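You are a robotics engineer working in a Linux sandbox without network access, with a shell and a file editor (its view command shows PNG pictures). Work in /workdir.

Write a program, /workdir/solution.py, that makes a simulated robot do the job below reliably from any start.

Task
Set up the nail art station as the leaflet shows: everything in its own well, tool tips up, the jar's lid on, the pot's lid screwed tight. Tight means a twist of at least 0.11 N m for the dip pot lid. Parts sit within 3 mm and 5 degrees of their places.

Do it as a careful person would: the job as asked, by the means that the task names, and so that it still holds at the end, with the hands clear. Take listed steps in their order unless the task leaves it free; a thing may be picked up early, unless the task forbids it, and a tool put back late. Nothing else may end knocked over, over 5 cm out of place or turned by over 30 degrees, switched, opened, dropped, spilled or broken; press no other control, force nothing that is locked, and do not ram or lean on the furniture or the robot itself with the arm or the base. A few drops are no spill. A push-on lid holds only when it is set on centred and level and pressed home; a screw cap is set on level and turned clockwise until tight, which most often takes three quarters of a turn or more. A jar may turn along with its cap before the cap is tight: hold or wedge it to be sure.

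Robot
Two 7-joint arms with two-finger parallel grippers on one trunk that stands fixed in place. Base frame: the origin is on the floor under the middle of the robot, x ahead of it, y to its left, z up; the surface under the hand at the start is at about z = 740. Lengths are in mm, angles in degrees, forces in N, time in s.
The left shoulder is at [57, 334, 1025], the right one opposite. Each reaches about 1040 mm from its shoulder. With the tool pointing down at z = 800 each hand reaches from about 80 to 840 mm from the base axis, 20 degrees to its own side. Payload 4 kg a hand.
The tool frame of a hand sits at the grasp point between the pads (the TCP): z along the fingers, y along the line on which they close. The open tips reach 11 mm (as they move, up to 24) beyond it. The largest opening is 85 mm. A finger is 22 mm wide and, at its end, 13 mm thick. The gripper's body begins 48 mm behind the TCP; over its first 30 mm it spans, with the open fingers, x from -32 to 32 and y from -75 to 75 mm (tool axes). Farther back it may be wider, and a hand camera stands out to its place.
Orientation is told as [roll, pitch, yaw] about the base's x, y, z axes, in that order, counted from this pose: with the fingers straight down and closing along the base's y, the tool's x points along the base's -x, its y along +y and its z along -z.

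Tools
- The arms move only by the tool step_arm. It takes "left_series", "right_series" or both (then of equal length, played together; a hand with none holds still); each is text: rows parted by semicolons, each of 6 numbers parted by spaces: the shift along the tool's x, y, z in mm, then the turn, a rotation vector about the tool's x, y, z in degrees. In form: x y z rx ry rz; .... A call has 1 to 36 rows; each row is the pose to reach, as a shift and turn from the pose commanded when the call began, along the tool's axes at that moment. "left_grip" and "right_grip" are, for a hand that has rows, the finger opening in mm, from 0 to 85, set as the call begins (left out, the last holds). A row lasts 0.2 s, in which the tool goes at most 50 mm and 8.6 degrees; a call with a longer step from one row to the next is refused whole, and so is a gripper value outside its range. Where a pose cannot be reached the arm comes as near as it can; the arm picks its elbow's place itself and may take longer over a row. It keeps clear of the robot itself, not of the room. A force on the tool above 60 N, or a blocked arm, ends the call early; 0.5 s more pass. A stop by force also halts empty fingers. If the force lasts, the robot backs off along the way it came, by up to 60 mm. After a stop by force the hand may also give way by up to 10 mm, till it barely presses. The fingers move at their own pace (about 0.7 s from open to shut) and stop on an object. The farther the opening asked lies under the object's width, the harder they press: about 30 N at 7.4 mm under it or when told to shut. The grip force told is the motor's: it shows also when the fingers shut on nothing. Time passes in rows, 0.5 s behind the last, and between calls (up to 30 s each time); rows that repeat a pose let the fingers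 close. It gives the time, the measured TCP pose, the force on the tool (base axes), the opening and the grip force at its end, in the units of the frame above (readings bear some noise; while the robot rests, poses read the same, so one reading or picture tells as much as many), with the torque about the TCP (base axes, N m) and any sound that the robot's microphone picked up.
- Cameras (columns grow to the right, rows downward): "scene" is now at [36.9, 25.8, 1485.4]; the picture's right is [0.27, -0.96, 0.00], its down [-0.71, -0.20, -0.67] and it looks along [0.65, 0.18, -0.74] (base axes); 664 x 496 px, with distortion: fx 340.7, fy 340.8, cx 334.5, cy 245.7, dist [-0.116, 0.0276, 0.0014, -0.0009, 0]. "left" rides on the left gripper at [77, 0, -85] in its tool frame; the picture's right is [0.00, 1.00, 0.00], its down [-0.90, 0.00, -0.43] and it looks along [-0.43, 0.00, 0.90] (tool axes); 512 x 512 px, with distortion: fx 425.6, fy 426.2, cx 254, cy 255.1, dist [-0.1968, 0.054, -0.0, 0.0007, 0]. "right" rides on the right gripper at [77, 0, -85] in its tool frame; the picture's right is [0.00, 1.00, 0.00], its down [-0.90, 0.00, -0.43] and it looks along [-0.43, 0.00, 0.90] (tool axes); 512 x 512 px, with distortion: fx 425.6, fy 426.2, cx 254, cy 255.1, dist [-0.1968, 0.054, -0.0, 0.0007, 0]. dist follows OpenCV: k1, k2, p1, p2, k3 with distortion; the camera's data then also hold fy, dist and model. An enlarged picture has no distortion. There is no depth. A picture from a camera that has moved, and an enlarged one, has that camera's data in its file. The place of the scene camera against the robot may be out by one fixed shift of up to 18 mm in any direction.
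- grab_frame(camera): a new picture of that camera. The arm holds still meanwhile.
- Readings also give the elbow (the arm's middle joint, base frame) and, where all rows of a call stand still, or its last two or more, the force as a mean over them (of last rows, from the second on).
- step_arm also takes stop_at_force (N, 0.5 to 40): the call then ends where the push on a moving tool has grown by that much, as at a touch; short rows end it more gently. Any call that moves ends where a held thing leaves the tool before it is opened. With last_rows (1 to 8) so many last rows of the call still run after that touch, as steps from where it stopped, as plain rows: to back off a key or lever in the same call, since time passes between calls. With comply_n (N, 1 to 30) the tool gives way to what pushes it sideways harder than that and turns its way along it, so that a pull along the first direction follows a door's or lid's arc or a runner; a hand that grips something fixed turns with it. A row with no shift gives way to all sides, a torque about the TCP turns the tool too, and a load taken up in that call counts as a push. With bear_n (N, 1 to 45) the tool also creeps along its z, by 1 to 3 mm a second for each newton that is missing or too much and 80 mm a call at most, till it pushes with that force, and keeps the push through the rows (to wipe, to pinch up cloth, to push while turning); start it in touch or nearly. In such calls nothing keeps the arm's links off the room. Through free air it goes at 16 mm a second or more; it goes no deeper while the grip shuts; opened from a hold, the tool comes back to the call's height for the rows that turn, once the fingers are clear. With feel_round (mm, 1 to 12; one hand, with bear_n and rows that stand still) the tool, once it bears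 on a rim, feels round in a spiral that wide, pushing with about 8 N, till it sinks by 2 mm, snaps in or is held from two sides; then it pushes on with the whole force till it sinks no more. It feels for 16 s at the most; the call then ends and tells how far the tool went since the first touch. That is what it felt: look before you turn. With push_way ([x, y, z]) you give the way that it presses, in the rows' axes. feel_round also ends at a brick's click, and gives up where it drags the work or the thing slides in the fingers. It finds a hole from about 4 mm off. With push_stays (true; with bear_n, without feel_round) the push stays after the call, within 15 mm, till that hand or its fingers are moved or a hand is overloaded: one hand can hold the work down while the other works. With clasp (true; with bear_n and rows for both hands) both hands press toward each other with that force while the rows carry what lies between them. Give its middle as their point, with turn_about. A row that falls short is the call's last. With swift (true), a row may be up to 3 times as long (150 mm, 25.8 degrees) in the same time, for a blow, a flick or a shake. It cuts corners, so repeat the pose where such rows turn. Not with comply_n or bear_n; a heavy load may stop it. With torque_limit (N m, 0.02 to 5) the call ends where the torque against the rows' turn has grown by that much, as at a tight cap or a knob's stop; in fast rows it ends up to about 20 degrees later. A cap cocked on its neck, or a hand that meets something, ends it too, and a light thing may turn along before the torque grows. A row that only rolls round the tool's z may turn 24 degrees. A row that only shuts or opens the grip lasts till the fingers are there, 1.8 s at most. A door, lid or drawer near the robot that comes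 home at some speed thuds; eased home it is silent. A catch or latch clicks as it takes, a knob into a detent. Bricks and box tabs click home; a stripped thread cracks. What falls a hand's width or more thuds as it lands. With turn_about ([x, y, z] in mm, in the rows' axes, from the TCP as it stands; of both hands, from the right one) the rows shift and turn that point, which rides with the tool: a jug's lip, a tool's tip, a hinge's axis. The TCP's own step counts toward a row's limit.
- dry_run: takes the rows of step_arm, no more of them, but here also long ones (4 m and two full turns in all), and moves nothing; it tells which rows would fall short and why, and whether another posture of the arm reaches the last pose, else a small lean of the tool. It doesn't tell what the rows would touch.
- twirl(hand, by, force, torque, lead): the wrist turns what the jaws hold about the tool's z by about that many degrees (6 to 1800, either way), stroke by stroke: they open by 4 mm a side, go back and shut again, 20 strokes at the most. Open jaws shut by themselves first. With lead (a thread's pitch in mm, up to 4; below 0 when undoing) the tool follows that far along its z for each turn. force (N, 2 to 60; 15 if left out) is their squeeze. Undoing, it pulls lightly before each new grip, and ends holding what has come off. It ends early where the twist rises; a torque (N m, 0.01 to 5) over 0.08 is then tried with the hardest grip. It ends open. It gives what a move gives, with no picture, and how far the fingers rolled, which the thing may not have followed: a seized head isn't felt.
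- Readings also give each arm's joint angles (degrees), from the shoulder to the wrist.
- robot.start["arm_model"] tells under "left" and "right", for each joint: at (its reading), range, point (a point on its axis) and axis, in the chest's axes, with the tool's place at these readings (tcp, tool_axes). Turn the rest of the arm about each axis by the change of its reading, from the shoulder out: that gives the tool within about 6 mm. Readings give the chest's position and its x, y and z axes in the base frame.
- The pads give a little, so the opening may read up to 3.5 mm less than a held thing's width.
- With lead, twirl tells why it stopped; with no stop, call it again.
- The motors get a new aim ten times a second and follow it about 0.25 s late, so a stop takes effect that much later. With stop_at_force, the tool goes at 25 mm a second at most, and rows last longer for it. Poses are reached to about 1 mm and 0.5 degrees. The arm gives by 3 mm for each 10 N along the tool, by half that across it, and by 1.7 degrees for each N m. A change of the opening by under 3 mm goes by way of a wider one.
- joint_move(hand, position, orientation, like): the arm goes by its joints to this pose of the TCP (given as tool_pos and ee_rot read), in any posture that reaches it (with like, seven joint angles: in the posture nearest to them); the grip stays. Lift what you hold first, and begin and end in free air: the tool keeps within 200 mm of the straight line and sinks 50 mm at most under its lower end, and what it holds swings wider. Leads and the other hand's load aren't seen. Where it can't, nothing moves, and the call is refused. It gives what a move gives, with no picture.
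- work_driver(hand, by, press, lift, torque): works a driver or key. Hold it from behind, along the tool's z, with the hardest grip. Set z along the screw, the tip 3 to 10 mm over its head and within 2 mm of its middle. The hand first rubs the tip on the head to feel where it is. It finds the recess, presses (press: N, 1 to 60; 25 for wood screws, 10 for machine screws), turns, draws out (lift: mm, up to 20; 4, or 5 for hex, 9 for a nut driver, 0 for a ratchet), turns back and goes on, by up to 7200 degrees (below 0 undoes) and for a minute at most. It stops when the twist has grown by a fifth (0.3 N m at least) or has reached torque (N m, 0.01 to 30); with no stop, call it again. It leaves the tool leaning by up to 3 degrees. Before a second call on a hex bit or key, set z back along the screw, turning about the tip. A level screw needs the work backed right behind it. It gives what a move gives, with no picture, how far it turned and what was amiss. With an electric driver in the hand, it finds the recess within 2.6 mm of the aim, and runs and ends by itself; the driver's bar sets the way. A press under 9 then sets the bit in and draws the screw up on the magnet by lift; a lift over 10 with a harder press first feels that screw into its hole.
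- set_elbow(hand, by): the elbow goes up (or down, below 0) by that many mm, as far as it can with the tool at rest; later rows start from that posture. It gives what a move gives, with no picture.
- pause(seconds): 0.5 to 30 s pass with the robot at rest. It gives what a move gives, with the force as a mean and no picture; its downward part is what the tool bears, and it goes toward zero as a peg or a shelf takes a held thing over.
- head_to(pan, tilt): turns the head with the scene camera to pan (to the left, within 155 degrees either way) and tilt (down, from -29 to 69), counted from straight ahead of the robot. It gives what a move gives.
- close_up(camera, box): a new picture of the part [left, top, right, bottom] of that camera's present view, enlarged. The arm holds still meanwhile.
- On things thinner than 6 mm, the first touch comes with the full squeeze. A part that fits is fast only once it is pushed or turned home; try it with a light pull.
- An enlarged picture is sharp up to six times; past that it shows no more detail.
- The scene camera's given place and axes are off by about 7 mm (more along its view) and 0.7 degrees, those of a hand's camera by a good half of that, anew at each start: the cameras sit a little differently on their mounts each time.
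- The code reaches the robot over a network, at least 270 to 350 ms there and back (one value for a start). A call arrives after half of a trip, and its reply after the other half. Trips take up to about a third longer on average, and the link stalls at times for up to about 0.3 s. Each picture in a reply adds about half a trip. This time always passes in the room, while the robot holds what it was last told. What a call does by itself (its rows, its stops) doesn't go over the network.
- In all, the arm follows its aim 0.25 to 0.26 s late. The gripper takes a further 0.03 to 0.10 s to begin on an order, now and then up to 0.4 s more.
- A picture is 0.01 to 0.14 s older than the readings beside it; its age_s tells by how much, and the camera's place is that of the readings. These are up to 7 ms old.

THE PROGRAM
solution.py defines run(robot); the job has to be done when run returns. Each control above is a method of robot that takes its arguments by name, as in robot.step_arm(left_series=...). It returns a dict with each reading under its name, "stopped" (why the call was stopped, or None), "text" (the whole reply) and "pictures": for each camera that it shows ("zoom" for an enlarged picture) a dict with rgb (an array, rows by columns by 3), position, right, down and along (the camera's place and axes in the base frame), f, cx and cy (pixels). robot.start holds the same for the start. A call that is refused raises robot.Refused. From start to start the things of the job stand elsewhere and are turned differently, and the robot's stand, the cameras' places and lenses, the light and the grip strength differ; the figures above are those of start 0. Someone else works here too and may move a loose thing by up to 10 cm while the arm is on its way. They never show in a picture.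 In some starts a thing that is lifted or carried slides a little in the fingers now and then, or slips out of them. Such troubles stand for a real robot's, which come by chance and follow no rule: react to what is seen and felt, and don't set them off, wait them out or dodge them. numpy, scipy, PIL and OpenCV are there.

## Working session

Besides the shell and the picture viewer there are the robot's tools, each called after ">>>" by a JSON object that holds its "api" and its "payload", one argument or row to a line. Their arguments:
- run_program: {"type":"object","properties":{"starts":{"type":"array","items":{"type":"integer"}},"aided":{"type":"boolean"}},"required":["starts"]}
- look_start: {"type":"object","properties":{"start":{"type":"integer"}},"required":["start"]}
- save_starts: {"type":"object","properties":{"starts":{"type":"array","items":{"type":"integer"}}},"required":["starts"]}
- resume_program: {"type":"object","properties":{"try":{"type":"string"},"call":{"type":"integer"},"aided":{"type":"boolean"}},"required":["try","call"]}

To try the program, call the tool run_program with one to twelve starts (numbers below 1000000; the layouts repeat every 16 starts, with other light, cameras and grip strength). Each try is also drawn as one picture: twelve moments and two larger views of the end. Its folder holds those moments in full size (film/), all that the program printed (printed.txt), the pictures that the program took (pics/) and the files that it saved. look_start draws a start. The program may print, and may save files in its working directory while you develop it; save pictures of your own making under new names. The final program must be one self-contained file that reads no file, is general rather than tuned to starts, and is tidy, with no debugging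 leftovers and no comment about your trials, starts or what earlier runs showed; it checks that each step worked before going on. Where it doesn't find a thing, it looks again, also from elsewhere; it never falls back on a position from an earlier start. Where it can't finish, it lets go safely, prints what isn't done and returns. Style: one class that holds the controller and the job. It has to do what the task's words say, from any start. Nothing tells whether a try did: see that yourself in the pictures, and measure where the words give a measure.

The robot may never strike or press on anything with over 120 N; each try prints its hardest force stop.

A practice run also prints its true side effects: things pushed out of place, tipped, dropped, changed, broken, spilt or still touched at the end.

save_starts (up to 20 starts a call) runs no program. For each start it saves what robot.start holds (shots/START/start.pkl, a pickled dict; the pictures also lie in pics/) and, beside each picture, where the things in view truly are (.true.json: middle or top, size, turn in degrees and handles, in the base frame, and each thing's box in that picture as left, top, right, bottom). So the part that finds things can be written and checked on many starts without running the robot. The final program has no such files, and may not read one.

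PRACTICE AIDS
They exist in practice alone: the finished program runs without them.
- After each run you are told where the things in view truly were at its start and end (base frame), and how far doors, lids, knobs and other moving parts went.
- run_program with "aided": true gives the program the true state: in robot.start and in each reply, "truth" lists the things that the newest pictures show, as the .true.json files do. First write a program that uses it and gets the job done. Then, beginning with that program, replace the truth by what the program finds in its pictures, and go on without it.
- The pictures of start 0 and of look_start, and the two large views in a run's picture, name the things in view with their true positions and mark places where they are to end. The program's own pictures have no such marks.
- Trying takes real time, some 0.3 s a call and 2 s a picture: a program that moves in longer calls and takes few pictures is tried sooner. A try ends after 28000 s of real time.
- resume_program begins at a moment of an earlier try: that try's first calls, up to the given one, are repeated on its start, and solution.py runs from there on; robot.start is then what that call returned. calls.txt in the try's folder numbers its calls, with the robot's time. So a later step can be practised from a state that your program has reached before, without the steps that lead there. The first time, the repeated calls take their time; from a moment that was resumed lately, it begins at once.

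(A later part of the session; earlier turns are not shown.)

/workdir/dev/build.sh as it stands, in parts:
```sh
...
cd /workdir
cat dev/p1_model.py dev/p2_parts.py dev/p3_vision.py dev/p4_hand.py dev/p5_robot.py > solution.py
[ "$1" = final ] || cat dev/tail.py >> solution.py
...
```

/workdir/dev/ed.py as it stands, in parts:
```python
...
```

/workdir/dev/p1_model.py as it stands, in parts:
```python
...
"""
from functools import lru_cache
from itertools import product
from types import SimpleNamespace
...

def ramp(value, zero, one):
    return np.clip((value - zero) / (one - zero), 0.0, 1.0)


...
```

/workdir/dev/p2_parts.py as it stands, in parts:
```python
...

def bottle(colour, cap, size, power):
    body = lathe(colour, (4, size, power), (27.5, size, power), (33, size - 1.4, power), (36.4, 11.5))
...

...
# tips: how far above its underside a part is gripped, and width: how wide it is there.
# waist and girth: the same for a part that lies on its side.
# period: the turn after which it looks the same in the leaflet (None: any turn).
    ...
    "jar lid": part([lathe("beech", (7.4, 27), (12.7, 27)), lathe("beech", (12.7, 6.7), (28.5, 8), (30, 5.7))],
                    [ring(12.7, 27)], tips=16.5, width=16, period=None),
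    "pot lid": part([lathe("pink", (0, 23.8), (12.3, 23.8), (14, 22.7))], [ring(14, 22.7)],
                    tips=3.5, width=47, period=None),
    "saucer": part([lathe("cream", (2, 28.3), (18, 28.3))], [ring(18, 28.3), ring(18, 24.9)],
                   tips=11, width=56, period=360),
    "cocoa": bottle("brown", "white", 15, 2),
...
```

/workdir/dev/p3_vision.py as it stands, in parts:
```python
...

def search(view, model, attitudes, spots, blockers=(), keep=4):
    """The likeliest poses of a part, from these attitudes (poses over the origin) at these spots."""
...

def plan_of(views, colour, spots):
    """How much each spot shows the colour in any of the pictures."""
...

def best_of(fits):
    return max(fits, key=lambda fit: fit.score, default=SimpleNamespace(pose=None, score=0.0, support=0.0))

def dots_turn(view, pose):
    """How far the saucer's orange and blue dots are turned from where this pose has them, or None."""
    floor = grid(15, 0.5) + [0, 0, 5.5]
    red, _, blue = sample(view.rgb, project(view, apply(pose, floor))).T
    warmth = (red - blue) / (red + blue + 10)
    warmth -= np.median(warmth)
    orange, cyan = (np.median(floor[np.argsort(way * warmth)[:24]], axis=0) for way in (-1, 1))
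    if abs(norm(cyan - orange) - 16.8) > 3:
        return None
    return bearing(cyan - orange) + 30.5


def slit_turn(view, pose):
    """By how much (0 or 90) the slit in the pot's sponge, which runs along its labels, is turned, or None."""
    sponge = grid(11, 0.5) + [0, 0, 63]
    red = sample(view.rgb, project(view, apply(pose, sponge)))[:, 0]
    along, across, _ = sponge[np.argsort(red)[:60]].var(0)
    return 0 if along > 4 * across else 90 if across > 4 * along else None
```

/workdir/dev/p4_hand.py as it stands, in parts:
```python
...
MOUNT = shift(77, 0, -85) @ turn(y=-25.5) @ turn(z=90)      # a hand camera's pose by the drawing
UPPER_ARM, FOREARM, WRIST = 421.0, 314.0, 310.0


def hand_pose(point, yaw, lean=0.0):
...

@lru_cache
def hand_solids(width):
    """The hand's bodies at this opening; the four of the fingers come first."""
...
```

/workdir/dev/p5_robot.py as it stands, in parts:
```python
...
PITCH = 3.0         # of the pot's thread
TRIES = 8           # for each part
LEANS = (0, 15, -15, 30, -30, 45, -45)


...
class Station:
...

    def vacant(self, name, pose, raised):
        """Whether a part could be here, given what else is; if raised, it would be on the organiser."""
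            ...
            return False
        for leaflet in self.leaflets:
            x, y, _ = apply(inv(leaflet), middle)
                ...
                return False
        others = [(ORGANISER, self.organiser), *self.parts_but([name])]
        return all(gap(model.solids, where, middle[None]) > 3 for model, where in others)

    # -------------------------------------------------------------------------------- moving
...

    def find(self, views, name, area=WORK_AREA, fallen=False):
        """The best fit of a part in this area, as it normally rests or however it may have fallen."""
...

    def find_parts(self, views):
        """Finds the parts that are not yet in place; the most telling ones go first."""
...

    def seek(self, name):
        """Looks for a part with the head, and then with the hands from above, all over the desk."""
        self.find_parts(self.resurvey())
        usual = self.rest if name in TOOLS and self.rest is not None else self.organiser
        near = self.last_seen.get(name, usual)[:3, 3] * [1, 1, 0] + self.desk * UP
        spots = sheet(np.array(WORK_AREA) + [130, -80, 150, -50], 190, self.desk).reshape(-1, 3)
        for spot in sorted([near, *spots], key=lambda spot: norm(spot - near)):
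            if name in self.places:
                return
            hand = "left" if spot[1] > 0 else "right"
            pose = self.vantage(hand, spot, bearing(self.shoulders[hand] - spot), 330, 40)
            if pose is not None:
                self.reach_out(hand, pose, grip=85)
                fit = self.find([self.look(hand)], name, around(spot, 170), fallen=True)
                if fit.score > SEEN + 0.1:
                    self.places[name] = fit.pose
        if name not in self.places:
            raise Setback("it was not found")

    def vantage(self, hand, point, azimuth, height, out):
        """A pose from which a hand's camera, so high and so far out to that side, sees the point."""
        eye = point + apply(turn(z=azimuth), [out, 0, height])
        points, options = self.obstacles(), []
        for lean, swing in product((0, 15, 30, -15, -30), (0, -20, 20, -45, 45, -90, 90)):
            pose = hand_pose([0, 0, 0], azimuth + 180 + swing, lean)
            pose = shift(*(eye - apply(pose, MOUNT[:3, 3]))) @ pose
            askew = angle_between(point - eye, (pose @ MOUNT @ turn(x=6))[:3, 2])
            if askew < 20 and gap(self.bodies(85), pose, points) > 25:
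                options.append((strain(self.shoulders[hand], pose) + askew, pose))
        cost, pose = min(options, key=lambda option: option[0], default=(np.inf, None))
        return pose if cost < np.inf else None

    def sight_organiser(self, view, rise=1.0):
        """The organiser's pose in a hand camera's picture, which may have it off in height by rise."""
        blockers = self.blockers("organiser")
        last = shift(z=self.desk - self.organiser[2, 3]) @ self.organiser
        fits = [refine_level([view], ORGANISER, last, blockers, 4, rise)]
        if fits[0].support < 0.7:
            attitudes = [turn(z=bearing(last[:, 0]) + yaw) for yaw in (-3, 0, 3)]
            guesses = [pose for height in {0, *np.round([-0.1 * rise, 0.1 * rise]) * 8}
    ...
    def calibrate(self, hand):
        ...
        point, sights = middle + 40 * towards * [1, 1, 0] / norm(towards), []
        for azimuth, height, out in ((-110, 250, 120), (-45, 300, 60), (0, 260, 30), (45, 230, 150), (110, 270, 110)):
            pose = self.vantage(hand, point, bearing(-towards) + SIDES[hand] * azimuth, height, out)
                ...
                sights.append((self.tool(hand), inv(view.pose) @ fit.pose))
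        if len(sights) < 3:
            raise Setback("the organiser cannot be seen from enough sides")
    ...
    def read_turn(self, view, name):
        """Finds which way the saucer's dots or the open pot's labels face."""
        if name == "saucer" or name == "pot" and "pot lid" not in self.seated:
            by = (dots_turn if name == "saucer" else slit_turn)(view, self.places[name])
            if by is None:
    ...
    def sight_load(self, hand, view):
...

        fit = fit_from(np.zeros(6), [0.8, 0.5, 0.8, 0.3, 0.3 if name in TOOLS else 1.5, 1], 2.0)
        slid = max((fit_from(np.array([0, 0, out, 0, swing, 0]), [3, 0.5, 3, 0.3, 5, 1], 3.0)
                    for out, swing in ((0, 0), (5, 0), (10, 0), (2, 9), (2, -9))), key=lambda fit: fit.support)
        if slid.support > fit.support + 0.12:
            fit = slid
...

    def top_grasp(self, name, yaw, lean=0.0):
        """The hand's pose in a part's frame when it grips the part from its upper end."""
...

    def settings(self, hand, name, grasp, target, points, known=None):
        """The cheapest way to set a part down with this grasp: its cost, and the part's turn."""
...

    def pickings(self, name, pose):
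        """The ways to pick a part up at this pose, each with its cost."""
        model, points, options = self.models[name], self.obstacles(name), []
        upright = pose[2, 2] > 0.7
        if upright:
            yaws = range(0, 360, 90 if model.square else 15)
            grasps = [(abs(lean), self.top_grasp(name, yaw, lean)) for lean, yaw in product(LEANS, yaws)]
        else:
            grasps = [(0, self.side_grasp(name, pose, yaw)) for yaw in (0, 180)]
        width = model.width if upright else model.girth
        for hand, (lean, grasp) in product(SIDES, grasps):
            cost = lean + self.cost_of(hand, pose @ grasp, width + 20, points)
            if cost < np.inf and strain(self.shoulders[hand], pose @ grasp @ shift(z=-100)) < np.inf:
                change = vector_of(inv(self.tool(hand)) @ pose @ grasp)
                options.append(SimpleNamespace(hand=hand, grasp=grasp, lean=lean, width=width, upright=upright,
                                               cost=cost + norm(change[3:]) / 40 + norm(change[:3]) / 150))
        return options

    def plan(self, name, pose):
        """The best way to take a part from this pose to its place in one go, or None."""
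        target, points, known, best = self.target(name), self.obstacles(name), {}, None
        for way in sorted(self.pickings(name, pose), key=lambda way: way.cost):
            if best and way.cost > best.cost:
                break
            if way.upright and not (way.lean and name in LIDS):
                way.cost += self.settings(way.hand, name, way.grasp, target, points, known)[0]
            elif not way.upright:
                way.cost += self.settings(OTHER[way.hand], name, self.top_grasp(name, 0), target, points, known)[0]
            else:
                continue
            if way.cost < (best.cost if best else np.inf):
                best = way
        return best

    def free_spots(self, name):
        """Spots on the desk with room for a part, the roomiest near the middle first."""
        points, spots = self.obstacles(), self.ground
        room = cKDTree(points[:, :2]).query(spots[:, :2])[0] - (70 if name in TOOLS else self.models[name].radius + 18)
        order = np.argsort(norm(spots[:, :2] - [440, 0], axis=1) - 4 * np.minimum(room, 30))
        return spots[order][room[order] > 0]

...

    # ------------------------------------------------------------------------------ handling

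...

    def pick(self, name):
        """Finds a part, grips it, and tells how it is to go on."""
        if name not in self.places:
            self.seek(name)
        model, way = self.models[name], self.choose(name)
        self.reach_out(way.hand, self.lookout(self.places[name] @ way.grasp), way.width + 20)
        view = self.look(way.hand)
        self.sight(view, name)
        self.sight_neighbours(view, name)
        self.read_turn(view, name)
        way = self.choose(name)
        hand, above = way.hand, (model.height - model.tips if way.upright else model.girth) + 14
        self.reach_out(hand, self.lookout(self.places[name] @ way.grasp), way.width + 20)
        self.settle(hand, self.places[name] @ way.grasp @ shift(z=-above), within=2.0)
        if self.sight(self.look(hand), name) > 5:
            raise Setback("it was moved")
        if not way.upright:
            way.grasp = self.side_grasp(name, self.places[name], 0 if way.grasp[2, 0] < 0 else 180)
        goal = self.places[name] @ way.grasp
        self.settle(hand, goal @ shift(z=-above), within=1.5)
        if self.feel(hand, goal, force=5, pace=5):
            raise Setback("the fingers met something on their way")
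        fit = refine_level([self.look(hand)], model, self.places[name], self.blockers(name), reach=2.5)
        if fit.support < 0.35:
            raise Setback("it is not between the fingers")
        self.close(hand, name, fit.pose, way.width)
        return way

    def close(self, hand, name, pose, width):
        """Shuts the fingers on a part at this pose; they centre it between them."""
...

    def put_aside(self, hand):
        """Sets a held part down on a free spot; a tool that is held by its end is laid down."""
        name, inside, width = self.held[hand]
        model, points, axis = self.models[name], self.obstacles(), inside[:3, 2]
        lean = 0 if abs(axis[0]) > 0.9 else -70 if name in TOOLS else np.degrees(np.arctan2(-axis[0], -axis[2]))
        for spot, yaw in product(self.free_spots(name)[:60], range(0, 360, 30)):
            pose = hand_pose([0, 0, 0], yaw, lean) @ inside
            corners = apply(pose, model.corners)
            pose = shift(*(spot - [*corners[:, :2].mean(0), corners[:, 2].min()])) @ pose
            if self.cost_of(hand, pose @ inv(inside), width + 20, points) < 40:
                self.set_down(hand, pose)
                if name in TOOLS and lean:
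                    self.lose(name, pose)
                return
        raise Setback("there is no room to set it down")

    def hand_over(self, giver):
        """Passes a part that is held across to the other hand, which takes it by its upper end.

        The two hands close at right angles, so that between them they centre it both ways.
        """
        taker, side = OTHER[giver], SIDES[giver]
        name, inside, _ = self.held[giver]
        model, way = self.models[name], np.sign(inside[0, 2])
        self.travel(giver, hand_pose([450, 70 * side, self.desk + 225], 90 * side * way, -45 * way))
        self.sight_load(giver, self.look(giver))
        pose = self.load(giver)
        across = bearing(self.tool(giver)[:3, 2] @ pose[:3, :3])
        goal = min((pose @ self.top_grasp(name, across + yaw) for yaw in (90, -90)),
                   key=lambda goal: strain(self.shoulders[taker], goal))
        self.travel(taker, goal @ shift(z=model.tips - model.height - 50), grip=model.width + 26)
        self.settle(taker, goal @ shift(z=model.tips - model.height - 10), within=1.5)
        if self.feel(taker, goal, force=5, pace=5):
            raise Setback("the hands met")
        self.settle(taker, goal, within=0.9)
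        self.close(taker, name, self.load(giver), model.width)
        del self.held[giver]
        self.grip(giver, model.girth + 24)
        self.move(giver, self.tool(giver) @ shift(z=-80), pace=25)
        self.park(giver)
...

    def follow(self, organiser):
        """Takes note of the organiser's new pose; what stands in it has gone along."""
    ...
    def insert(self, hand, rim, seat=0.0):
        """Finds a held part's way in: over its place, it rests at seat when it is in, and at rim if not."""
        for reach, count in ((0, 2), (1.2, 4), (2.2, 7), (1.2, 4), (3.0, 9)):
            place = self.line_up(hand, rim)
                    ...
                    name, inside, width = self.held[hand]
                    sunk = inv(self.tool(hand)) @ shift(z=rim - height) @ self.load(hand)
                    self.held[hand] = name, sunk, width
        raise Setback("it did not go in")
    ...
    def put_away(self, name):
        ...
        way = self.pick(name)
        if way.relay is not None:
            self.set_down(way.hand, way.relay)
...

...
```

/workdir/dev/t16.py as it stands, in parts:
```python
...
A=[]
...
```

View /tmp/b.png

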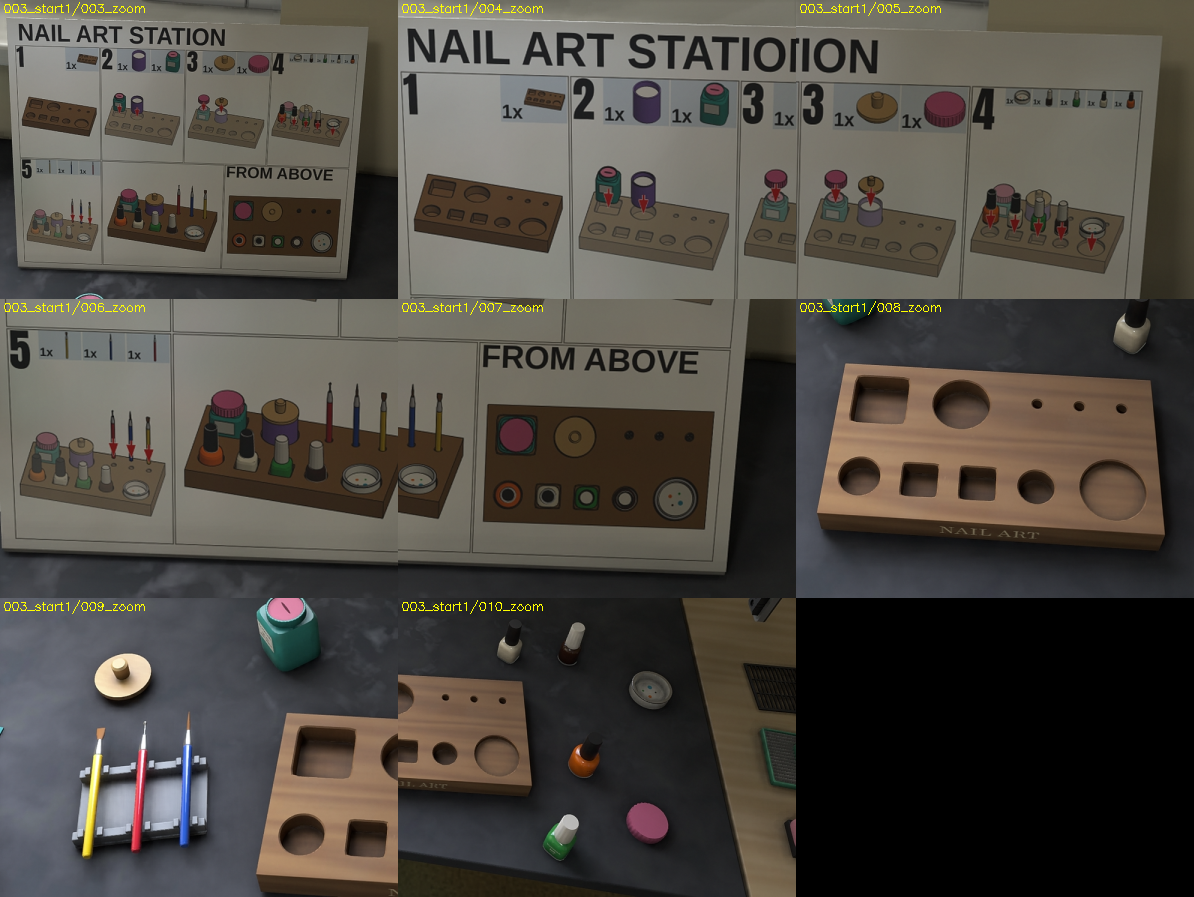

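```bash
cd /workdir; cp -r dev /tmp/dev_012; cat > /tmp/e.py <<'E'
exec(open('/workdir/dev/ed.py').read())
with Ed('p2_parts.py') as e:
    e.rep('''tips=16.5, width=16, period=None),''','''tips=16.5, width=16, period=None, waist=10, girth=54),''')
    e.rep('''tips=3.5, width=47, period=None),''','''tips=3.5, width=47, period=None, waist=6, girth=47),''')
    e.rep('''tips=11, width=56, period=360),''','''tips=11, width=56, period=360, waist=9, girth=56),''')
    e.rep('''# waist and girth: the same for a part that lies on its side.''','''# waist and girth: the same for a part that is gripped from the side or from below.''')
with Ed('p3_vision.py') as e:
    e.cut('def best_of(fits):','def best_of(fits):' if False else 'def dots_turn','''def patches(views, model, area, floor, blockers):
    """Up to three clouds of spots at which the pictures agree on a patch of a part's colour and size."""
    spots = np.vstack([sheet(area, 4, floor + height).reshape(-1, 3) for height in range(4, 112, 4)])
    merits = []
    for view in views:
        like, size = likeness(view, model.solids[0].colour), model.girth * pixels_per_mm(view, spots.mean(0))
        patch = cv2.GaussianBlur(like, (0, 0), size / 5) - cv2.GaussianBlur(like, (0, 0), 0.8 * size)
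        merits.append(sample(patch, project(view, spots)))
    likely = np.sort(merits, axis=0)[-2] > 0.06
    spots, merits = spots[likely], np.array(merits)[:, likely]
    shown = np.array([in_picture(view, project(view, spots))
                      & ~hidden(view.pose[:3, 3], spots, [*view.blockers, *blockers]) for view in views])
    merit = (np.sqrt(merits.clip(0)) * shown).sum(0) / (shown.sum(0) + 0.5) * (shown.sum(0) > 1)
    clouds = []
    while len(clouds) < 3 and merit.max(initial=0) > 0.15:
        apart = norm(spots - spots[merit.argmax()], axis=1)
        near = apart < model.solids[0].reach
        clouds.append(spots[near & (merit > 0.6 * merit.max())])
        merit[near] = 0
    return clouds


def all_attitudes(model):
    """Attitudes spread over all the ways that a part may point, with its main body's middle at the origin."""
    middle = model.solids[0].middle
    pitch = np.clip(600 / (model.height - middle[2]), 8, 15)
    return [turn(z=azimuth) @ turn(y=tilt) @ turn(z=spin) @ shift(*-middle)
            for tilt in np.linspace(0, 180, 2 * round(90 / pitch) + 1)
            for azimuth in np.linspace(0, 360, int(360 / pitch * np.sin(np.radians(tilt))) + 1, endpoint=False)
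            for spin in ((30, 60, 90) if model.square else (90,))]


def find_anyhow(views, model, area, floor, blockers):
    """Fits of a part that may have come to rest in any attitude, from pictures taken all round the area."""
    body, fits = model.solids[0], []
    present = [cv2.blur(likeness(view, body.colour), (5, 5)) for view in views]
    for cloud in patches(views, model, area, floor, blockers):
        guesses = []
        for attitude in all_attitudes(model):
            spots = cloud[cloud[:, 2] + apply(attitude, model.corners)[:, 2].min() > floor - 5]
            points = spots[:, None] + probes(body, attitude)
            merit = sum(sample(image, project(view, points)).mean(1) for view, image in zip(views, present))
            spots = spots[np.argsort(-merit)[:min(80, (merit > 0.2 * len(views)).sum())]]
            if len(spots):
                total = sum(ratings(view, model, attitude, spots, blockers) for view in views)
                guesses.append((total.max(), shift(*spots[total.argmax()]) @ attitude))
        for pose in distinct(guesses, 5):
            fits.append(refine_freely(views, model, pose, blockers, reach=6, tilt=10))
    return fits


def best_of(fits):
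    return max(fits, key=lambda fit: fit.score, default=SimpleNamespace(pose=None, score=0.0, support=0.0))


''')
    e.cut('def search(','def plan_of','''def probes(body, attitude):
    """A few points within a body in this attitude."""
    spokes = body.corners[::len(body.corners) // 7] - body.middle
    return apply(attitude, body.middle + np.vstack([0.4 * spokes, 0.88 * spokes]))


def ratings(view, model, attitude, spots, blockers=()):
    """How well a part in this attitude matches the picture at each of these spots, which lie close together."""
    edges = outline(view, model, shift(*spots.mean(0)) @ attitude, blockers)
    if len(edges.points) < 0.25 * edges.whole:
        return np.zeros(len(spots))
    thin = slice(None, None, max(len(edges.points) // int(1.5 * model.radius + 20), 1))
    edges = SimpleNamespace(points=edges.points[thin], normals=edges.normals[thin], owners=edges.owners[thin])
    inset = max(2.5 * pixels_per_mm(view, spots.mean(0) + apply(attitude, model.solids[0].middle)), 2.0)
    colour, edge = scores(view, model, edges, spots[:, None] + apply(attitude, edges.points), inset)
    return colour * (0.5 + edge)


def distinct(guesses, keep):
    """So many of the best rated poses, leaving out those that are much like a better one."""
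    chosen = []
    for _, pose in sorted(guesses, key=lambda guess: -guess[0]):
        gaps = (vector_of(inv(other) @ pose) for other in chosen)
        if len(chosen) < keep and all(norm(apart[:3]) > 12 or norm(apart[3:]) > 20 for apart in gaps):
            chosen.append(pose)
    return chosen


def search(view, model, attitudes, spots, blockers=(), keep=4):
    """The likeliest poses of a part, from these attitudes (poses over the origin) at these spots."""
    body, eye, guesses = model.solids[0], view.pose[:3, 3], []
    present = cv2.blur(likeness(view, body.colour), (5, 5))
    spots = spots[in_picture(view, project(view, spots), -60)]
    for attitude in attitudes:
        likely = spots[sample(present, project(view, spots[:, None] + probes(body, attitude))).mean(1) > 0.2]
        tiles = np.round(likely[:, :2] / (0.3 * (eye[2] - DESK)))
        for tile in np.unique(tiles, axis=0):
            group = likely[(tiles == tile).all(1)]
            total = ratings(view, model, attitude, group)
            guesses += [(total[k], shift(*group[k]) @ attitude) for k in np.argsort(-total)[:6] if total[k] > 0]
    return [pose for pose in distinct(guesses, 3 * keep)
            if hidden(eye, apply(pose, body.corners[::5]), blockers).mean() <= 0.8][:keep]


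''')
    e.cut('def dots_turn','def slit_turn','''def dots_turn(view, pose):
    """How far the saucer's orange and blue dots are turned from where this pose has them, or None."""
    floor = grid(15, 0.4) + [0, 0, 5.5]
    red, _, blue = sample(view.rgb, project(view, apply(pose, floor))).T
    warmth = (red - blue) / (red + blue + 10)
    dots = []
    for tint in (warmth - np.median(warmth), np.median(warmth) - warmth):
        core = np.argsort(-tint)[:30]
        near = norm(floor - np.median(floor[core], axis=0), axis=1) < 5
        weights = near * ramp(tint / (tint[core[20]] + 1e-6), 0.3, 0.6) + 1e-9
        dots.append(np.average(floor, axis=0, weights=weights))
    if abs(norm(dots[1] - dots[0]) - 17) > 2:
        return None
    return bearing(dots[1] - dots[0]) + 31.5


''')
with Ed('p4_hand.py') as e:
    e.rep('''@lru_cache
def hand_solids''','''@lru_cache(maxsize=None)
def grasp_on(name, yaw, lean=0):
    """A hand's pose in a part's frame: on its upper end or, beyond a steep lean, round its waist."""
    model, slant = PARTS[name], np.radians(abs(lean))
    if abs(lean) > STEEP:
        return hand_pose([0, 0, model.waist], yaw, lean) @ shift(z=8 - fingertip(model.girth))
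    height = max(model.tips + 8, 2.5 + 8 * np.cos(slant) + 11 * np.sin(slant))
    return hand_pose([0, 0, height], yaw, lean) @ shift(z=8 - fingertip(model.width))


@lru_cache
def hand_solids''')
    e.rep('''UPPER_ARM, FOREARM, WRIST = 421.0, 314.0, 310.0
''','''UPPER_ARM, FOREARM, WRIST = 421.0, 314.0, 310.0
STEEP = 60      # the most that a hand leans when it sets a part down upright
''')
with Ed('p1_model.py') as e:
    e.rep('''def ramp(''','''def tilt_of(pose):
    return angle_between(pose[:3, 2], UP)


def ramp(''')
with Ed('p5_robot.py') as e:
    e.rep('''LEANS = (0, 15, -15, 30, -30, 45, -45)
''','')
    e.cut('    def find(self, views','    def find_parts','''    def find(self, views, name, area=WORK_AREA):
        """The best fit of a part in this area: a tool on the rest or the desk, anything else upright on the desk."""
        model, blockers = self.models[name], self.blockers(name)
        if name in TOOLS:
            fits = [fit for height in ((14, 0) if self.rest is not None else (14,))
                    for fit in find_lying(views, model, area, self.desk + height, blockers)]
        else:
            fits = find_upright(views, model, area, self.desk, blockers)
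        return best_of(fit for fit in fits if self.vacant(name, fit.pose))

''')
    e.cut('    def vacant(','        for leaflet in','''    def vacant(self, name, pose):
        """Whether a part could be here, given what else is."""
        middle = apply(pose, self.models[name].solids[0].middle)
''')
    e.rep('''        others = [(ORGANISER, self.organiser), *self.parts_but([name])]
        return all(gap(model.solids, where, middle[None]) > 3 for model, where in others)
''','''        if middle[2] < self.desk + TOP - 4 and gap(ORGANISER.solids, self.organiser, middle[None]) < 3:
            return False
        return all(gap(model.solids, where, middle[None]) > 3 for model, where in self.parts_but([name]))
''')
    e.cut('    def seek(','    def vantage','''    def seek(self, name):
        """Looks for a part with a hand where it was last seen, then with the head, then with a hand all over."""
        near = self.last_seen.get(name, self.rest if name in TOOLS and self.rest is not None else self.organiser)
        near = apply(near, self.models[name].solids[0].middle)[:2]
        if name in self.last_seen and self.search_round(name, near):
            return
        self.find_parts(self.resurvey())
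        spots = sheet(np.array(WORK_AREA) + [140, -90, 170, -100], 200, 0).reshape(-1, 3)[:, :2]
        for spot in [near, *sorted(spots, key=lambda spot: norm(spot - near))]:
            if name in self.places or self.search_round(name, spot):
                return
        raise Setback("it was not found")

    def search_round(self, name, spot):
        """Looks at a spot from three sides for a part in any attitude; tells whether it is there."""
        hand, model, blockers = "left" if spot[1] > 0 else "right", self.models[name], self.blockers(name)
        stations = ((-100, 270, 130), (100, 270, 130), (0, 290, 90), (180, 290, 110), (50, 300, 60), (180, 300, 0))
        views = list(islice(self.views_round(hand, np.r_[spot, self.desk + 25], stations), 3))
        if len(views) < 2:
            return False
        fits = find_anyhow(views, model, around(spot, 140), self.desk, blockers)
        fit = best_of(fit for fit in fits if self.vacant(name, fit.pose))
        if fit.score < SEEN + 0.05:
            return False
        self.places[name] = fit.pose
        if tilt_of(fit.pose) < 4:
            level = shift(*fit.pose[:3, 3]) @ turn(z=bearing(fit.pose[:, 0]))
            self.places[name] = refine_level(views, model, level, blockers, reach=3, rise=2).pose
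        return True

    def views_round(self, hand, point, stations):
        """Pictures of a point from those stations (azimuth, height, distance out) that a hand can reach."""
        for azimuth, height, out in stations:
            pose = self.vantage(hand, point, bearing(point - self.shoulders[hand]) + SIDES[hand] * azimuth, height, out)
            if pose is not None:
                self.reach_out(hand, pose, grip=85)
                yield self.look(hand)

''')
    e.cut('''        for azimuth, height, out in ((-110, 250, 120)''','''        if len(sights) < 3''','''        stations = ((-110, 250, 120), (-45, 300, 60), (0, 260, 30), (45, 230, 150), (110, 270, 110))
        for view in self.views_round(hand, point, stations):
            with suppress(Setback):
                fit = refine_freely([view], ORGANISER, self.sight_organiser(view, rise=10), reach=3, tilt=2)
                sights.append((self.tool(hand), inv(view.pose) @ fit.pose))
''')
    e.cut('''        slid = max((fit_from''','''        if slid.support''','''        slides = [(out, 0) for out in (0, 5, 10, 15)] + [(2, swing) for swing in (9, -9) if name not in TOOLS]
        slid = max((fit_from(np.array([0, 0, out, 0, swing, 0]), [give, 0.5, 3, 0.3, give * 1.6, 1], 3.0)
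                    for out, swing in slides), key=lambda fit: fit.support)
''')
    e.rep('''        fit = fit_from(np.zeros(6), [0.8, 0.5, 0.8, 0.3, 0.3 if name in TOOLS else 1.5, 1], 2.0)
''','''        give = 0.3 if name in TOOLS else 3.0        # the pads clamp a tool all along their length
        fit = fit_from(np.zeros(6), [0.8, 0.5, 0.8, 0.3, max(give / 2, 0.3), 1], 2.0)
''')
    e.cut('    def top_grasp(','    def settings','''    def grasp_at(self, name, pose, yaw, lean):
        """A grasp on a part at this pose, and how far it is drawn back to keep the fingertips off what is under it."""
        model, grasp = self.models[name], grasp_on(name, yaw, lean)
        pads = self.bodies(model.girth if abs(lean) > STEEP else model.width)[:2]
        tips = apply(pose @ grasp, np.vstack([pad.corners for pad in pads]))
        room = min(tips[:, 2].min() - self.desk, gap(ORGANISER.solids, self.organiser, tips))
        back = max(1.5 - room, 0) / abs((pose @ grasp)[2, 2])
        return grasp @ shift(z=-back), back

''')
    e.cut('    def pickings(','    # ------------------------------------------------------------------------------ handling','''    def pickings(self, name, pose):
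        """The ways to pick a part up at this pose, the cheapest first."""
        model, points, ways = self.models[name], self.obstacles(name), []
        for yaw, lean in product(range(0, 360, 90 if model.square else 15), range(-165, 166, 15)):
            attitude = pose @ grasp_on(name, yaw, lean)
            slant = 180 - tilt_of(attitude)
            if slant > 47 or abs(attitude[2, 1]) > (0.72 if model.square else 0.14):
                continue
            grasp, back = self.grasp_at(name, pose, yaw, lean)
            width = model.girth if abs(lean) > STEEP else model.width
            for hand in SIDES:
                if back > 6.5 or strain(self.shoulders[hand], self.lookout(pose @ grasp)) == np.inf:
                    continue
                cost, more = min((self.cost_of(hand, pose @ grasp, width + more, points, more / 7) + extra, more)
                                 for more, extra in ((20, 0), (8, 30)))
                change = vector_of(inv(self.tool(hand)) @ pose @ grasp)
                cost += slant * (1 + (abs(lean) > STEEP)) + back + norm(change[3:]) / 40 + norm(change[:3]) / 150
                if cost < np.inf:
                    ways.append(SimpleNamespace(hand=hand, yaw=yaw, lean=lean, grasp=grasp, back=back, cost=cost,
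                                                width=width, opening=width + more, direct=False))
        return sorted(ways, key=lambda way: way.cost)

    def plan(self, name, pose):
        """The best way to take a part from this pose to its place without setting it down, or None."""
        if name not in TOOLS and tilt_of(pose) > 3:
            return None
        target, points, known, best = self.target(name), self.obstacles(name), {}, None
        for way in self.pickings(name, pose):
            if best and way.cost > best.cost:
                break
            if abs(way.lean) > STEEP:
                way.cost += self.settings(OTHER[way.hand], name, grasp_on(name, 0), target, points, known)[0]
            elif name in LIDS and (way.lean or way.back):
                continue
            else:
                way.cost += self.settings(way.hand, name, way.grasp, target, points, known)[0]
            if way.cost < (best.cost if best else np.inf):
                best, way.direct = way, True
        return best

    def choose(self, name):
        """How to pick a part up: for its place if that can be done, and else to set it down somewhere better."""
        pose = self.places[name]
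        way = self.plan(name, pose) or next(iter(self.pickings(name, pose)), None)
        if way is None:
            self.lose(name, pose)
            self.mirages.append((name, pose))
            raise Setback("no hand can get hold of it")
        return way

    def free_spots(self, name):
        """Spots on the desk with room for a part, the roomiest near the middle first."""
        points, spots = self.obstacles(), self.ground
        room = cKDTree(points[:, :2]).query(spots[:, :2])[0] - (70 if name in TOOLS else self.models[name].radius + 18)
        order = np.argsort(norm(spots[:, :2] - [440, 0], axis=1) - 4 * np.minimum(room, 30))
        return spots[order][room[order] > 0]

    def restings(self, hand):
        """Poses on the desk in which a hand can leave what it holds: upright if it may, and a tool on its side."""
        name, inside, width = self.held[hand]
        model, points = self.models[name], self.obstacles()
        tilts = {lean: tilt_of(hand_pose([0, 0, 0], 0, lean) @ inside) for lean in range(-70, STEEP + 6)}
        for wanted in (90,) if name in TOOLS else (0, 90, 180):
            lean = min(tilts, key=lambda lean: abs(tilts[lean] - wanted))
            if abs(tilts[lean] - wanted) > (25 if name in TOOLS else 6):
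                continue
            for spot in self.free_spots(name)[:60]:
                options = []
                for yaw in range(0, 360, 30):
                    pose = hand_pose([0, 0, 0], yaw, lean) @ inside
                    corners = apply(pose, model.corners)
                    pose = shift(*(spot - [*corners[:, :2].mean(0), corners[:, 2].min()])) @ pose
                    options.append((self.cost_of(hand, pose @ inv(inside), width + 20, points), pose))
                options.sort(key=lambda option: option[0])
                yield from (pose for cost, pose in options[:3] if cost < 50)

''')
    e.cut('    def pick(self','    def close(','''    def pick(self, name):
        """Finds a part, grips it, and tells how."""
        if name not in self.places:
            self.seek(name)
        model, way = self.models[name], self.choose(name)
        self.reach_out(way.hand, self.lookout(self.places[name] @ way.grasp), way.opening)
        view = self.look(way.hand)
        self.sight(view, name)
        self.sight_neighbours(view, name)
        self.read_turn(view, name)
        way = self.choose(name)
        hand, goal = way.hand, self.places[name] @ way.grasp
        clear = shift(z=apply(inv(way.grasp), model.corners)[:, 2].min() - fingertip(way.width) - 14)
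        self.reach_out(hand, self.lookout(goal), way.opening)
        self.settle(hand, goal @ clear, within=2.0)
        if self.sight(self.look(hand), name) > 5:
            raise Setback("it was moved")
        goal = self.places[name] @ self.grasp_at(name, self.places[name], way.yaw, way.lean)[0]
        self.settle(hand, goal @ clear, within=1.5)
        if self.feel(hand, goal, force=5, pace=5):
            raise Setback("the fingers met something on their way")
        fit = refine_level([self.look(hand)], model, self.places[name], self.blockers(name), reach=2.5)
        if fit.support < 0.35:
            raise Setback("it is not between the fingers")
        self.close(hand, name, fit.pose, way.width)
        return way

''')
    e.cut('    def put_aside(','    def follow(','''    def put_aside(self, hand):
        """Sets a held part down on a free spot, from which it can go on to its place if there is one."""
        name, poses = self.held[hand][0], list(islice(self.restings(hand), 90))
        if not poses:
            raise Setback("there is no room to set it down")
        pose = next((pose for pose in poses if self.plan(name, pose)), poses[0])
        self.set_down(hand, pose)
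        if abs(wrap(tilt_of(pose), 90)) > 6:
            self.lose(name, pose)

    def hand_over(self, giver):
        """Passes a part that is held round its waist to the other hand, which takes it by its upper end.

        The two hands close at right angles, so that between them they centre it both ways.
        """
        taker, side = OTHER[giver], SIDES[giver]
        name, inside, _ = self.held[giver]
        model, way, lean = self.models[name], np.sign(inside[0, 2]), (180 - tilt_of(inside)) / 2
        meeting = [450, 70 * side, self.desk + 225]
        self.reach_out(giver, hand_pose(meeting, 90 * side * way, -min(lean, 46) * way))
        self.settle(giver, hand_pose(meeting, 90 * side * way, -lean * way), within=3.0)
        self.sight_load(giver, self.look(giver))
        pose = self.load(giver)
        across = bearing(np.cross(self.tool(giver)[:3, 1], pose[:3, 2]) @ pose[:3, :3])
        goal = min((pose @ grasp_on(name, across + yaw) for yaw in (90, -90)),
                   key=lambda goal: strain(self.shoulders[taker], goal))
        self.travel(taker, goal @ shift(z=model.tips - model.height - 50), grip=min(model.width + 26, 72))
        self.settle(taker, goal @ shift(z=model.tips - model.height - 10), within=1.5)
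        if self.feel(taker, goal, force=5, pace=5):
            raise Setback("the hands met")
        self.settle(taker, goal, within=0.9)
        self.close(taker, name, self.load(giver), model.width)
        del self.held[giver]
        self.grip(giver, model.girth + 24)
        self.move(giver, self.tool(giver) @ shift(z=-80), pace=25)
        self.park(giver)
        return taker

''')
    e.rep('''        if way.relay is not None:
            self.set_down(way.hand, way.relay)
            return
        hand = way.hand if way.upright else self.hand_over(way.hand)
''','''        hand = way.hand
        if abs(way.lean) > STEEP and (way.direct or name not in TOOLS):
            hand = self.hand_over(hand)
        if not way.direct:
            self.put_aside(hand)
            return
''')
    e.rep('''        if name == "saucer" or name == "pot" and "pot lid" not in self.seated:
''','''        marked = name == "saucer" or name == "pot" and "pot lid" not in self.seated
        if marked and tilt_of(self.places[name]) < 3:
''')
    e.rep('((0, 2), (1.2, 4), (2.2, 7), (1.2, 4), (3.0, 9))','((0, 2), (1.2, 4), (2.2, 7), (1.2, 4))')
    e.rep('> 2.8]','> 2.5]')
with Ed('p1_model.py') as e:
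    e.rep('from functools import lru_cache\nfrom itertools import product','from contextlib import suppress\nfrom functools import lru_cache\nfrom itertools import islice, product')
with Ed('tail.py') as e:
    e.rep("cost=w.cost,relay=w.relay)","cost=w.cost,lean=w.lean,back=w.back,more=w.opening-w.width,direct=w.direct)")
    e.rep("    def report(","""    def search_round(s,name,spot):
        r=super().search_round(name,spot); p=s.places.get(name); s.note('round',name,spot,r,p,s.err(name,p) or s.robot.truth.get(name,'')); return r
    def report(""")
E
python3 /tmp/e.py; dev/build.sh; cat dev/t11.py
cat > dev/t17.py <<'E'
exec(open('/workdir/dev/v.py').read())
run='012_start9'; S={s['n']:s for s in snaps(run)}
vs=[]
for n in (66,70,72):
    st,(v,)=restore(run,S[n]); vs.append(v); print(np.round(v.pose[:3,3]))
t0=time.time(); b=st.blockers('pot')
cl=patches(vs,PARTS['pot'],around([480,197],140),st.desk,b); print([(len(c),c.mean(0).round()) for c in cl],time.time()-t0)
fits=find_anyhow(vs,PARTS['pot'],around([480,197],140),st.desk,b); print(time.time()-t0)
for f in fits: print(np.round(apply(f.pose,[0,0,32]),1),round(tilt_of(f.pose)),round(f.score,2),round(f.support,2))
st.places['pot']=best_of(fits).pose
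t0=time.time()
for w in st.pickings('pot',st.places['pot'])[:5]: print(w.hand,w.yaw,w.lean,w.back,w.cost,attitude_of(st.places['pot']@w.grasp).round())
print(time.time()-t0)
E
python3 dev/t17.py
```

```text
exec(open('/workdir/dev/v.py').read())
import glob
for s in range(16):
    t={}
    for f in glob.glob(f'shots/{s}/pics/*.true.json'): t.update({a['name']:a for a in json.load(open(f))['things']})
    tp=true_poses(t.values()); st=mock(s); st.organiser=tp['organiser']
    miss=[n for n in PARTS if n not in tp]
    st.places=dict((n,tp[n]) for n in PARTS if n in tp)
    r=t.get('brush rest'); st.rest=shift(*r['centre'][:2],740)@turn(z=r['yaw']+90) if r else shift(0,0,0)
    st.ground=sheet((330,760,-300,560),20,740).reshape(-1,3)
    out=[]
    for n in PARTS:
        t0=time.time()
        if n in tp:
          try:
            w=st.choose(n); a=attitude_of(st.places[n]@w.grasp).round()
            if w.cost>45 or w.relay is not None or a[1]: out.append('%s %s %s %.0f %s'%(n,w.hand,a[:2],w.cost,'RELAY' if w.relay is not None else ''))
          except Setback as e: out.append('%s FAIL %d'%(n,len(st.pickings(n,tp[n]))))
        st.places[n]=st.target(n)
    print(s,miss,out)
[ 445.  206. 1078.]
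[ 326.  193. 1078.]
[ 505.  370. 1080.]
[(2421, array([479., 202., 808.])), (659, array([507., 189., 786.])), (75, array([463., 174., 783.]))] 0.62088942527771
91.82099151611328
[479.  197.1 789.9] 61 0.76 0.81
[487.7 196.  785.9] 129 0.51 0.54
[486.6 195.7 787.1] 130 0.41 0.41
[488.4 196.5 768.5] 169 0.74 0.7
[489.9 194.9 779.4] 16 0.49 0.41
[491.5 194.3 766.5] 176 0.68 0.67
[496.8 194.6 764. ] 170 0.61 0.57
[492.3 181.4 777.5] 128 0.4 0.38
[493.1 192.2 767.2] 171 0.45 0.38
[490.5 194.3 779.1] 15 0.48 0.41
[469.5 190.3 766.8] 110 0.3 0.39
[466.4 189.  771.3] 125 0.17 0.21
[467.9 188.  770.9] 128 0.17 0.24
[460.9 191.7 770.4] 103 0.22 0.24
[469.5 184.2 773.6] 30 0.28 0.34
left 270 60 0.0 38.75499681086478 [173.   1.   1.]
right 270 60 0.0 44.97311173633461 [173.   1.   1.]
right 90 -60 0.0 56.68569671858663 [-7. -1. -1.]
right 270 45 0.0 58.62476441327368 [173.  16.   1.]
right 90 -45 0.0 66.52731307967882 [ -7. -16.  -1.]
0.12022209167480469
```

```bash
cd /workdir; cat > /tmp/e.py <<'E'
exec(open('/workdir/dev/ed.py').read())
with Ed('p2_parts.py') as e:
    e.rep('''def bottle(''','''def sunk(organiser, points):
    """How deep the deepest of these points lies in the desk or the organiser, with some leeway at edges."""
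    x, y, z = np.moveaxis(apply(inv(organiser), points), -1, 0)
    surface = TOP * ((abs(x) < 147) & (abs(y) < 77))
    for a, b, size, depth in WELLS.values():
        surface = surface - depth * (np.maximum(abs(x - a), abs(y - b)) < size + 3)
    return (surface - z).max(-1)


def bottle(''')
with Ed('p3_vision.py') as e:
    e.cut('def find_anyhow','def best_of','''def find_anyhow(views, model, cloud, organiser, blockers):
    """Fits of a part in any attitude, with the middle of its main body in this cloud of spots."""
    body, guesses, centre = model.solids[0], [], cloud.mean(0)
    present = [cv2.blur(likeness(view, body.colour), (5, 5)) for view in views]
    blockers = [blocker for blocker in blockers
                if norm(apply(blocker[1], blocker[0].middle) - centre) < blocker[0].reach + 110]
    for attitude in all_attitudes(model):
        spots = cloud[sunk(organiser, cloud[:, None] + apply(attitude, body.corners[::6])) < 3]
        points = spots[:, None] + probes(body, attitude)
        merit = np.mean([sample(image, project(view, points)).mean(1) for view, image in zip(views, present)], axis=0)
        if (merit > 0.2).any():
            spots = spots[np.argsort(-merit)[:80]]
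            guesses.append((merit.max(), attitude, spots))
    rated = []
    for _, attitude, spots in sorted(guesses, key=lambda guess: -guess[0])[:600]:
        total = sum(ratings(view, model, attitude, spots, blockers) for view in views)
        rated.append((total.max(), shift(*spots[total.argmax()]) @ attitude))
    return [refine_freely(views, model, pose, blockers, reach=6, tilt=10) for pose in distinct(rated, 6)]


''')
    e.rep('''        clouds.append(spots[near & (merit > 0.6 * merit.max())])
''','''        clouds.append(spots[np.argsort(-merit * near)[:min((merit * near > 0.6 * merit.max()).sum(), 900)]])
''')
with Ed('p5_robot.py') as e:
    e.cut('''        if middle[2] < self.desk + TOP - 4''','''        return all(gap(model''','''        if sunk(self.organiser, apply(pose, self.models[name].skin)) > 4:
            return False
''')
    e.rep('''        fits = find_anyhow(views, model, around(spot, 140), self.desk, blockers)
        fit = best_of(fit for fit in fits if self.vacant(name, fit.pose))
''','''        fit = best_of([])
        for cloud in patches(views, model, around(spot, 140), self.desk, blockers):
            if fit.score < SEEN + 0.2:
                fits = find_anyhow(views, model, cloud, self.organiser, blockers)
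                fit = best_of([fit, *(other for other in fits if self.vacant(name, other.pose))])
''')
    e.rep('''                    sunk = inv(self.tool(hand)) @ shift(z=rim - height) @ self.load(hand)
                    self.held[hand] = name, sunk, width''','''                    slid = inv(self.tool(hand)) @ shift(z=rim - height) @ self.load(hand)
                    self.held[hand] = name, slid, width''')
E
python3 /tmp/e.py; sed -i 's/^fits=find_anyhow.*/import cProfile,pstats;pr=cProfile.Profile();pr.enable();fits=find_anyhow(vs,PARTS["pot"],cl[0],st.organiser,b);pr.disable();print(time.time()-t0);pstats.Stats(pr).sort_stats("cumtime").print_stats(12)/' dev/t17.py; python3 dev/t17.py | cut -c1-140
sed -i "s/w.relay is not None/not w.direct/g" dev/t11.py; time python3 dev/t11.py
```

```text
[ 445.  206. 1078.]
[ 326.  193. 1078.]
[ 505.  370. 1080.]
[(900, array([481., 203., 800.])), (659, array([507., 189., 786.])), (75, array([463., 174., 783.]))] 0.6849527359008789
31.79021954536438
         3207256 function calls in 31.087 seconds

   Ordered by: cumulative time
   List reduced from 171 to 12 due to restriction <12>

   ncalls  tottime  percall  cumtime  percall filename:lineno(function)
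        1    0.709    0.709   31.087   31.087 /workdir/dev/p3_vision.py:414(find_anyhow)
      567    0.015    0.000   23.108    0.041 {built-in method builtins.sum}
     2268    0.016    0.000   23.093    0.010 /workdir/dev/p3_vision.py:429(<genexpr>)
     1701    0.525    0.000   23.077    0.014 /workdir/dev/p3_vision.py:273(ratings)
     1791    1.173    0.001   16.052    0.009 /workdir/dev/p3_vision.py:109(outline)
     3582    4.906    0.001   12.008    0.003 /workdir/dev/p3_vision.py:90(hidden)
     1719    1.033    0.001    7.035    0.004 /workdir/dev/p3_vision.py:153(scores)
     8658    3.619    0.000    4.475    0.001 /workdir/dev/p3_vision.py:44(project)
   170910    3.549    0.000    3.549    0.000 {method 'reduce' of 'numpy.ufunc' objects}
    11749    0.274    0.000    2.977    0.000 /workdir/dev/p3_vision.py:64(sample)
      567    1.520    0.003    2.768    0.005 /workdir/dev/p2_parts.py:21(sunk)
    90644    2.471    0.000    2.555    0.000 /workdir/dev/p1_model.py:45(apply)


[479.  197.1 789.9] 61 0.77 0.82
[485.1 196.3 788.2] 119 0.44 0.43
[483.7 196.6 772.1] 156 0.66 0.61
[485.8 199.5 792.2] 133 0.48 0.45
[485.8 198.7 790.4] 132 0.43 0.42
[487.3 201.4 796.3] 137 0.49 0.42
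left 270 60 0.0 55.8382252262486 [173.   1.   1.]
right 270 45 0.0 58.88437895894053 [173.  16.   1.]
right 270 60 0.0 61.52368602825058 [173.   1.   1.]
right 90 -45 0.0 66.77599953267195 [ -7. -16.  -1.]
right 90 -60 0.0 73.27164729635189 [-7. -1. -1.]
0.12662911415100098
0 [] ['pot left [168.  15.] 44 ', 'jar lid left [150.  15.] 22 RELAY', 'pot lid right [-149.    0.] 6 RELAY', 'amber right [-158.   15.] 21 ']
1 [] []
2 [] ['saucer right [-147.   15.] 49 ', 'amber right [-161.   15.] 23 ']
3 [] []
4 [] []
5 [] []
6 [] ['pot lid right [-142.    0.] 6 RELAY', 'cocoa right [-142.   15.] 21 ']
7 [] []
8 [] ['jar left [ 39. -30.] 46 ', 'flat brush right [  5. -30.] 92 ', 'marbling tool left [-175.  -30.] 54 ']
9 [] []
10 [] ['pot right [-81.  15.] 44 ', 'pot lid right [-157.    0.] 6 RELAY']
11 [] []
12 [] ['jar lid right [-149.    0.] 7 RELAY', 'pot lid right [-148.   30.] 37 RELAY']
13 [] ['jar left [150.  15.] 29 ', 'jar lid right [-141.   15.] 21 RELAY']
14 [] ['pot left [153.  15.] 44 ', 'jar lid left [-170.   15.] 22 RELAY', 'pot lid right [-150.    0.] 8 RELAY', 'saucer right [-32.   0.] 53 ', 'ivory right [168.  15.] 28 ', 'flat brush left [-178.    0.] 16 RELAY', 'striping brush left [-178.    0.] 20 RELAY', 'marbling tool left [-178.    0.] 6 RELAY']
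15 [] ['jar lid left [143.  15.] 21 RELAY']
real	2m21.188s
user	2m17.836s
sys	0m0.233s
```

```bash
cd /workdir; cat > dev/drop.py <<'E'


# ---- development only: let go of each part once on the way, to practise finding it again
TRIES=5
class Drop(Dev):
    limit=45
    def __init__(s,robot):
        super().__init__(robot); s.rng=np.random.default_rng(int(abs(robot.start['left_tool_pos'][0]*1000))+SEED); s.dropped=set()
    def drop(s,hand,goal):
        name=s.held[hand][0]; s.dropped.add(name); a=s.tool(hand); u=min(s.rng.uniform(0.15,1.3),1)
        mid=between(a,goal,20)[int(u*20)-1]
        low=apply(mid@s.held[hand][1],s.models[name].corners)[:,2].min()
        mid=shift(*s.rng.normal(0,6,2),max(s.desk+92-low,0))@mid
        mid=shift(*mid[:3,3])@turn(*s.rng.normal(0,TILT,2))@shift(*-mid[:3,3])@mid
        s.reach_out(hand,mid); pose=s.load(hand); w=s.held.pop(hand)[2]
        s.play(hand,[shift(*s.rng.normal(0,8,2))@mid,shift(z=20)@mid],grip=w+30); s.lose(name,pose)
        s.note('DROP',name,pose)
        raise Setback('dropped')
    def line_up(s,hand,rim):
        name=s.held[hand][0]
        if name not in s.dropped:
            cost,by=s.settings(hand,name,inv(s.held[hand][1]),s.target(name),s.obstacles())
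            s.drop(hand,shift(z=rim+50)@s.target(name)@turn(z=by)@inv(s.held[hand][1]))
        return super().line_up(hand,rim)
    def hand_over(s,giver):
        name=s.held[giver][0]
        if name not in s.dropped and s.rng.random()<0.5:
            side=SIDES[giver]; way=np.sign(s.held[giver][1][0,2])
            s.drop(giver,hand_pose([450,70*side,s.desk+225],90*side*way,-45*way))
        return super().hand_over(giver)
SEED,TILT=0,7
def run(robot):
    d=Drop(robot)
    try: d.run()
    except Exception: print(traceback.format_exc()[-400:])
    d.out.close(); pickle.dump(d.snaps,open('snaps.pkl','wb')); pickle.dump(d.moves,open('moves.pkl','wb'))
E
python3 - <<'E'
exec(open('/workdir/dev/ed.py').read())
with Ed('tail.py') as e:
    e.rep("if s.sb<5: print(s.robot.n,*[x[:70] for x in w[1:-1]])","if s.sb<5 and 'dropped' not in w: print(s.robot.n,*[x[:70] for x in w[1:-1]])")
    e.rep("if s.sb>14:","if s.sb>s.limit:")
    e.rep("class Dev(Station):\n","class Dev(Station):\n    limit=14\n")
    e.rep("s.err(name,p) or s.robot.truth.get(name,''))","s.err(name,p) or [s.robot.truth.get(name,{}).get(k) for k in('centre','tilt')])")
with Ed('p5_robot.py') as e:
    e.rep('''        for spot in [near, *sorted(spots, key=lambda spot: norm(spot - near))]:''','''        for spot in [near, *sorted(spots, key=lambda spot: norm(spot - near))][:RASTER]:''')
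    e.rep('TRIES = 8 ','RASTER = 3\nTRIES = 8 ')
E
dev/build.sh dev/drop.py
```

```text
(no output)
```

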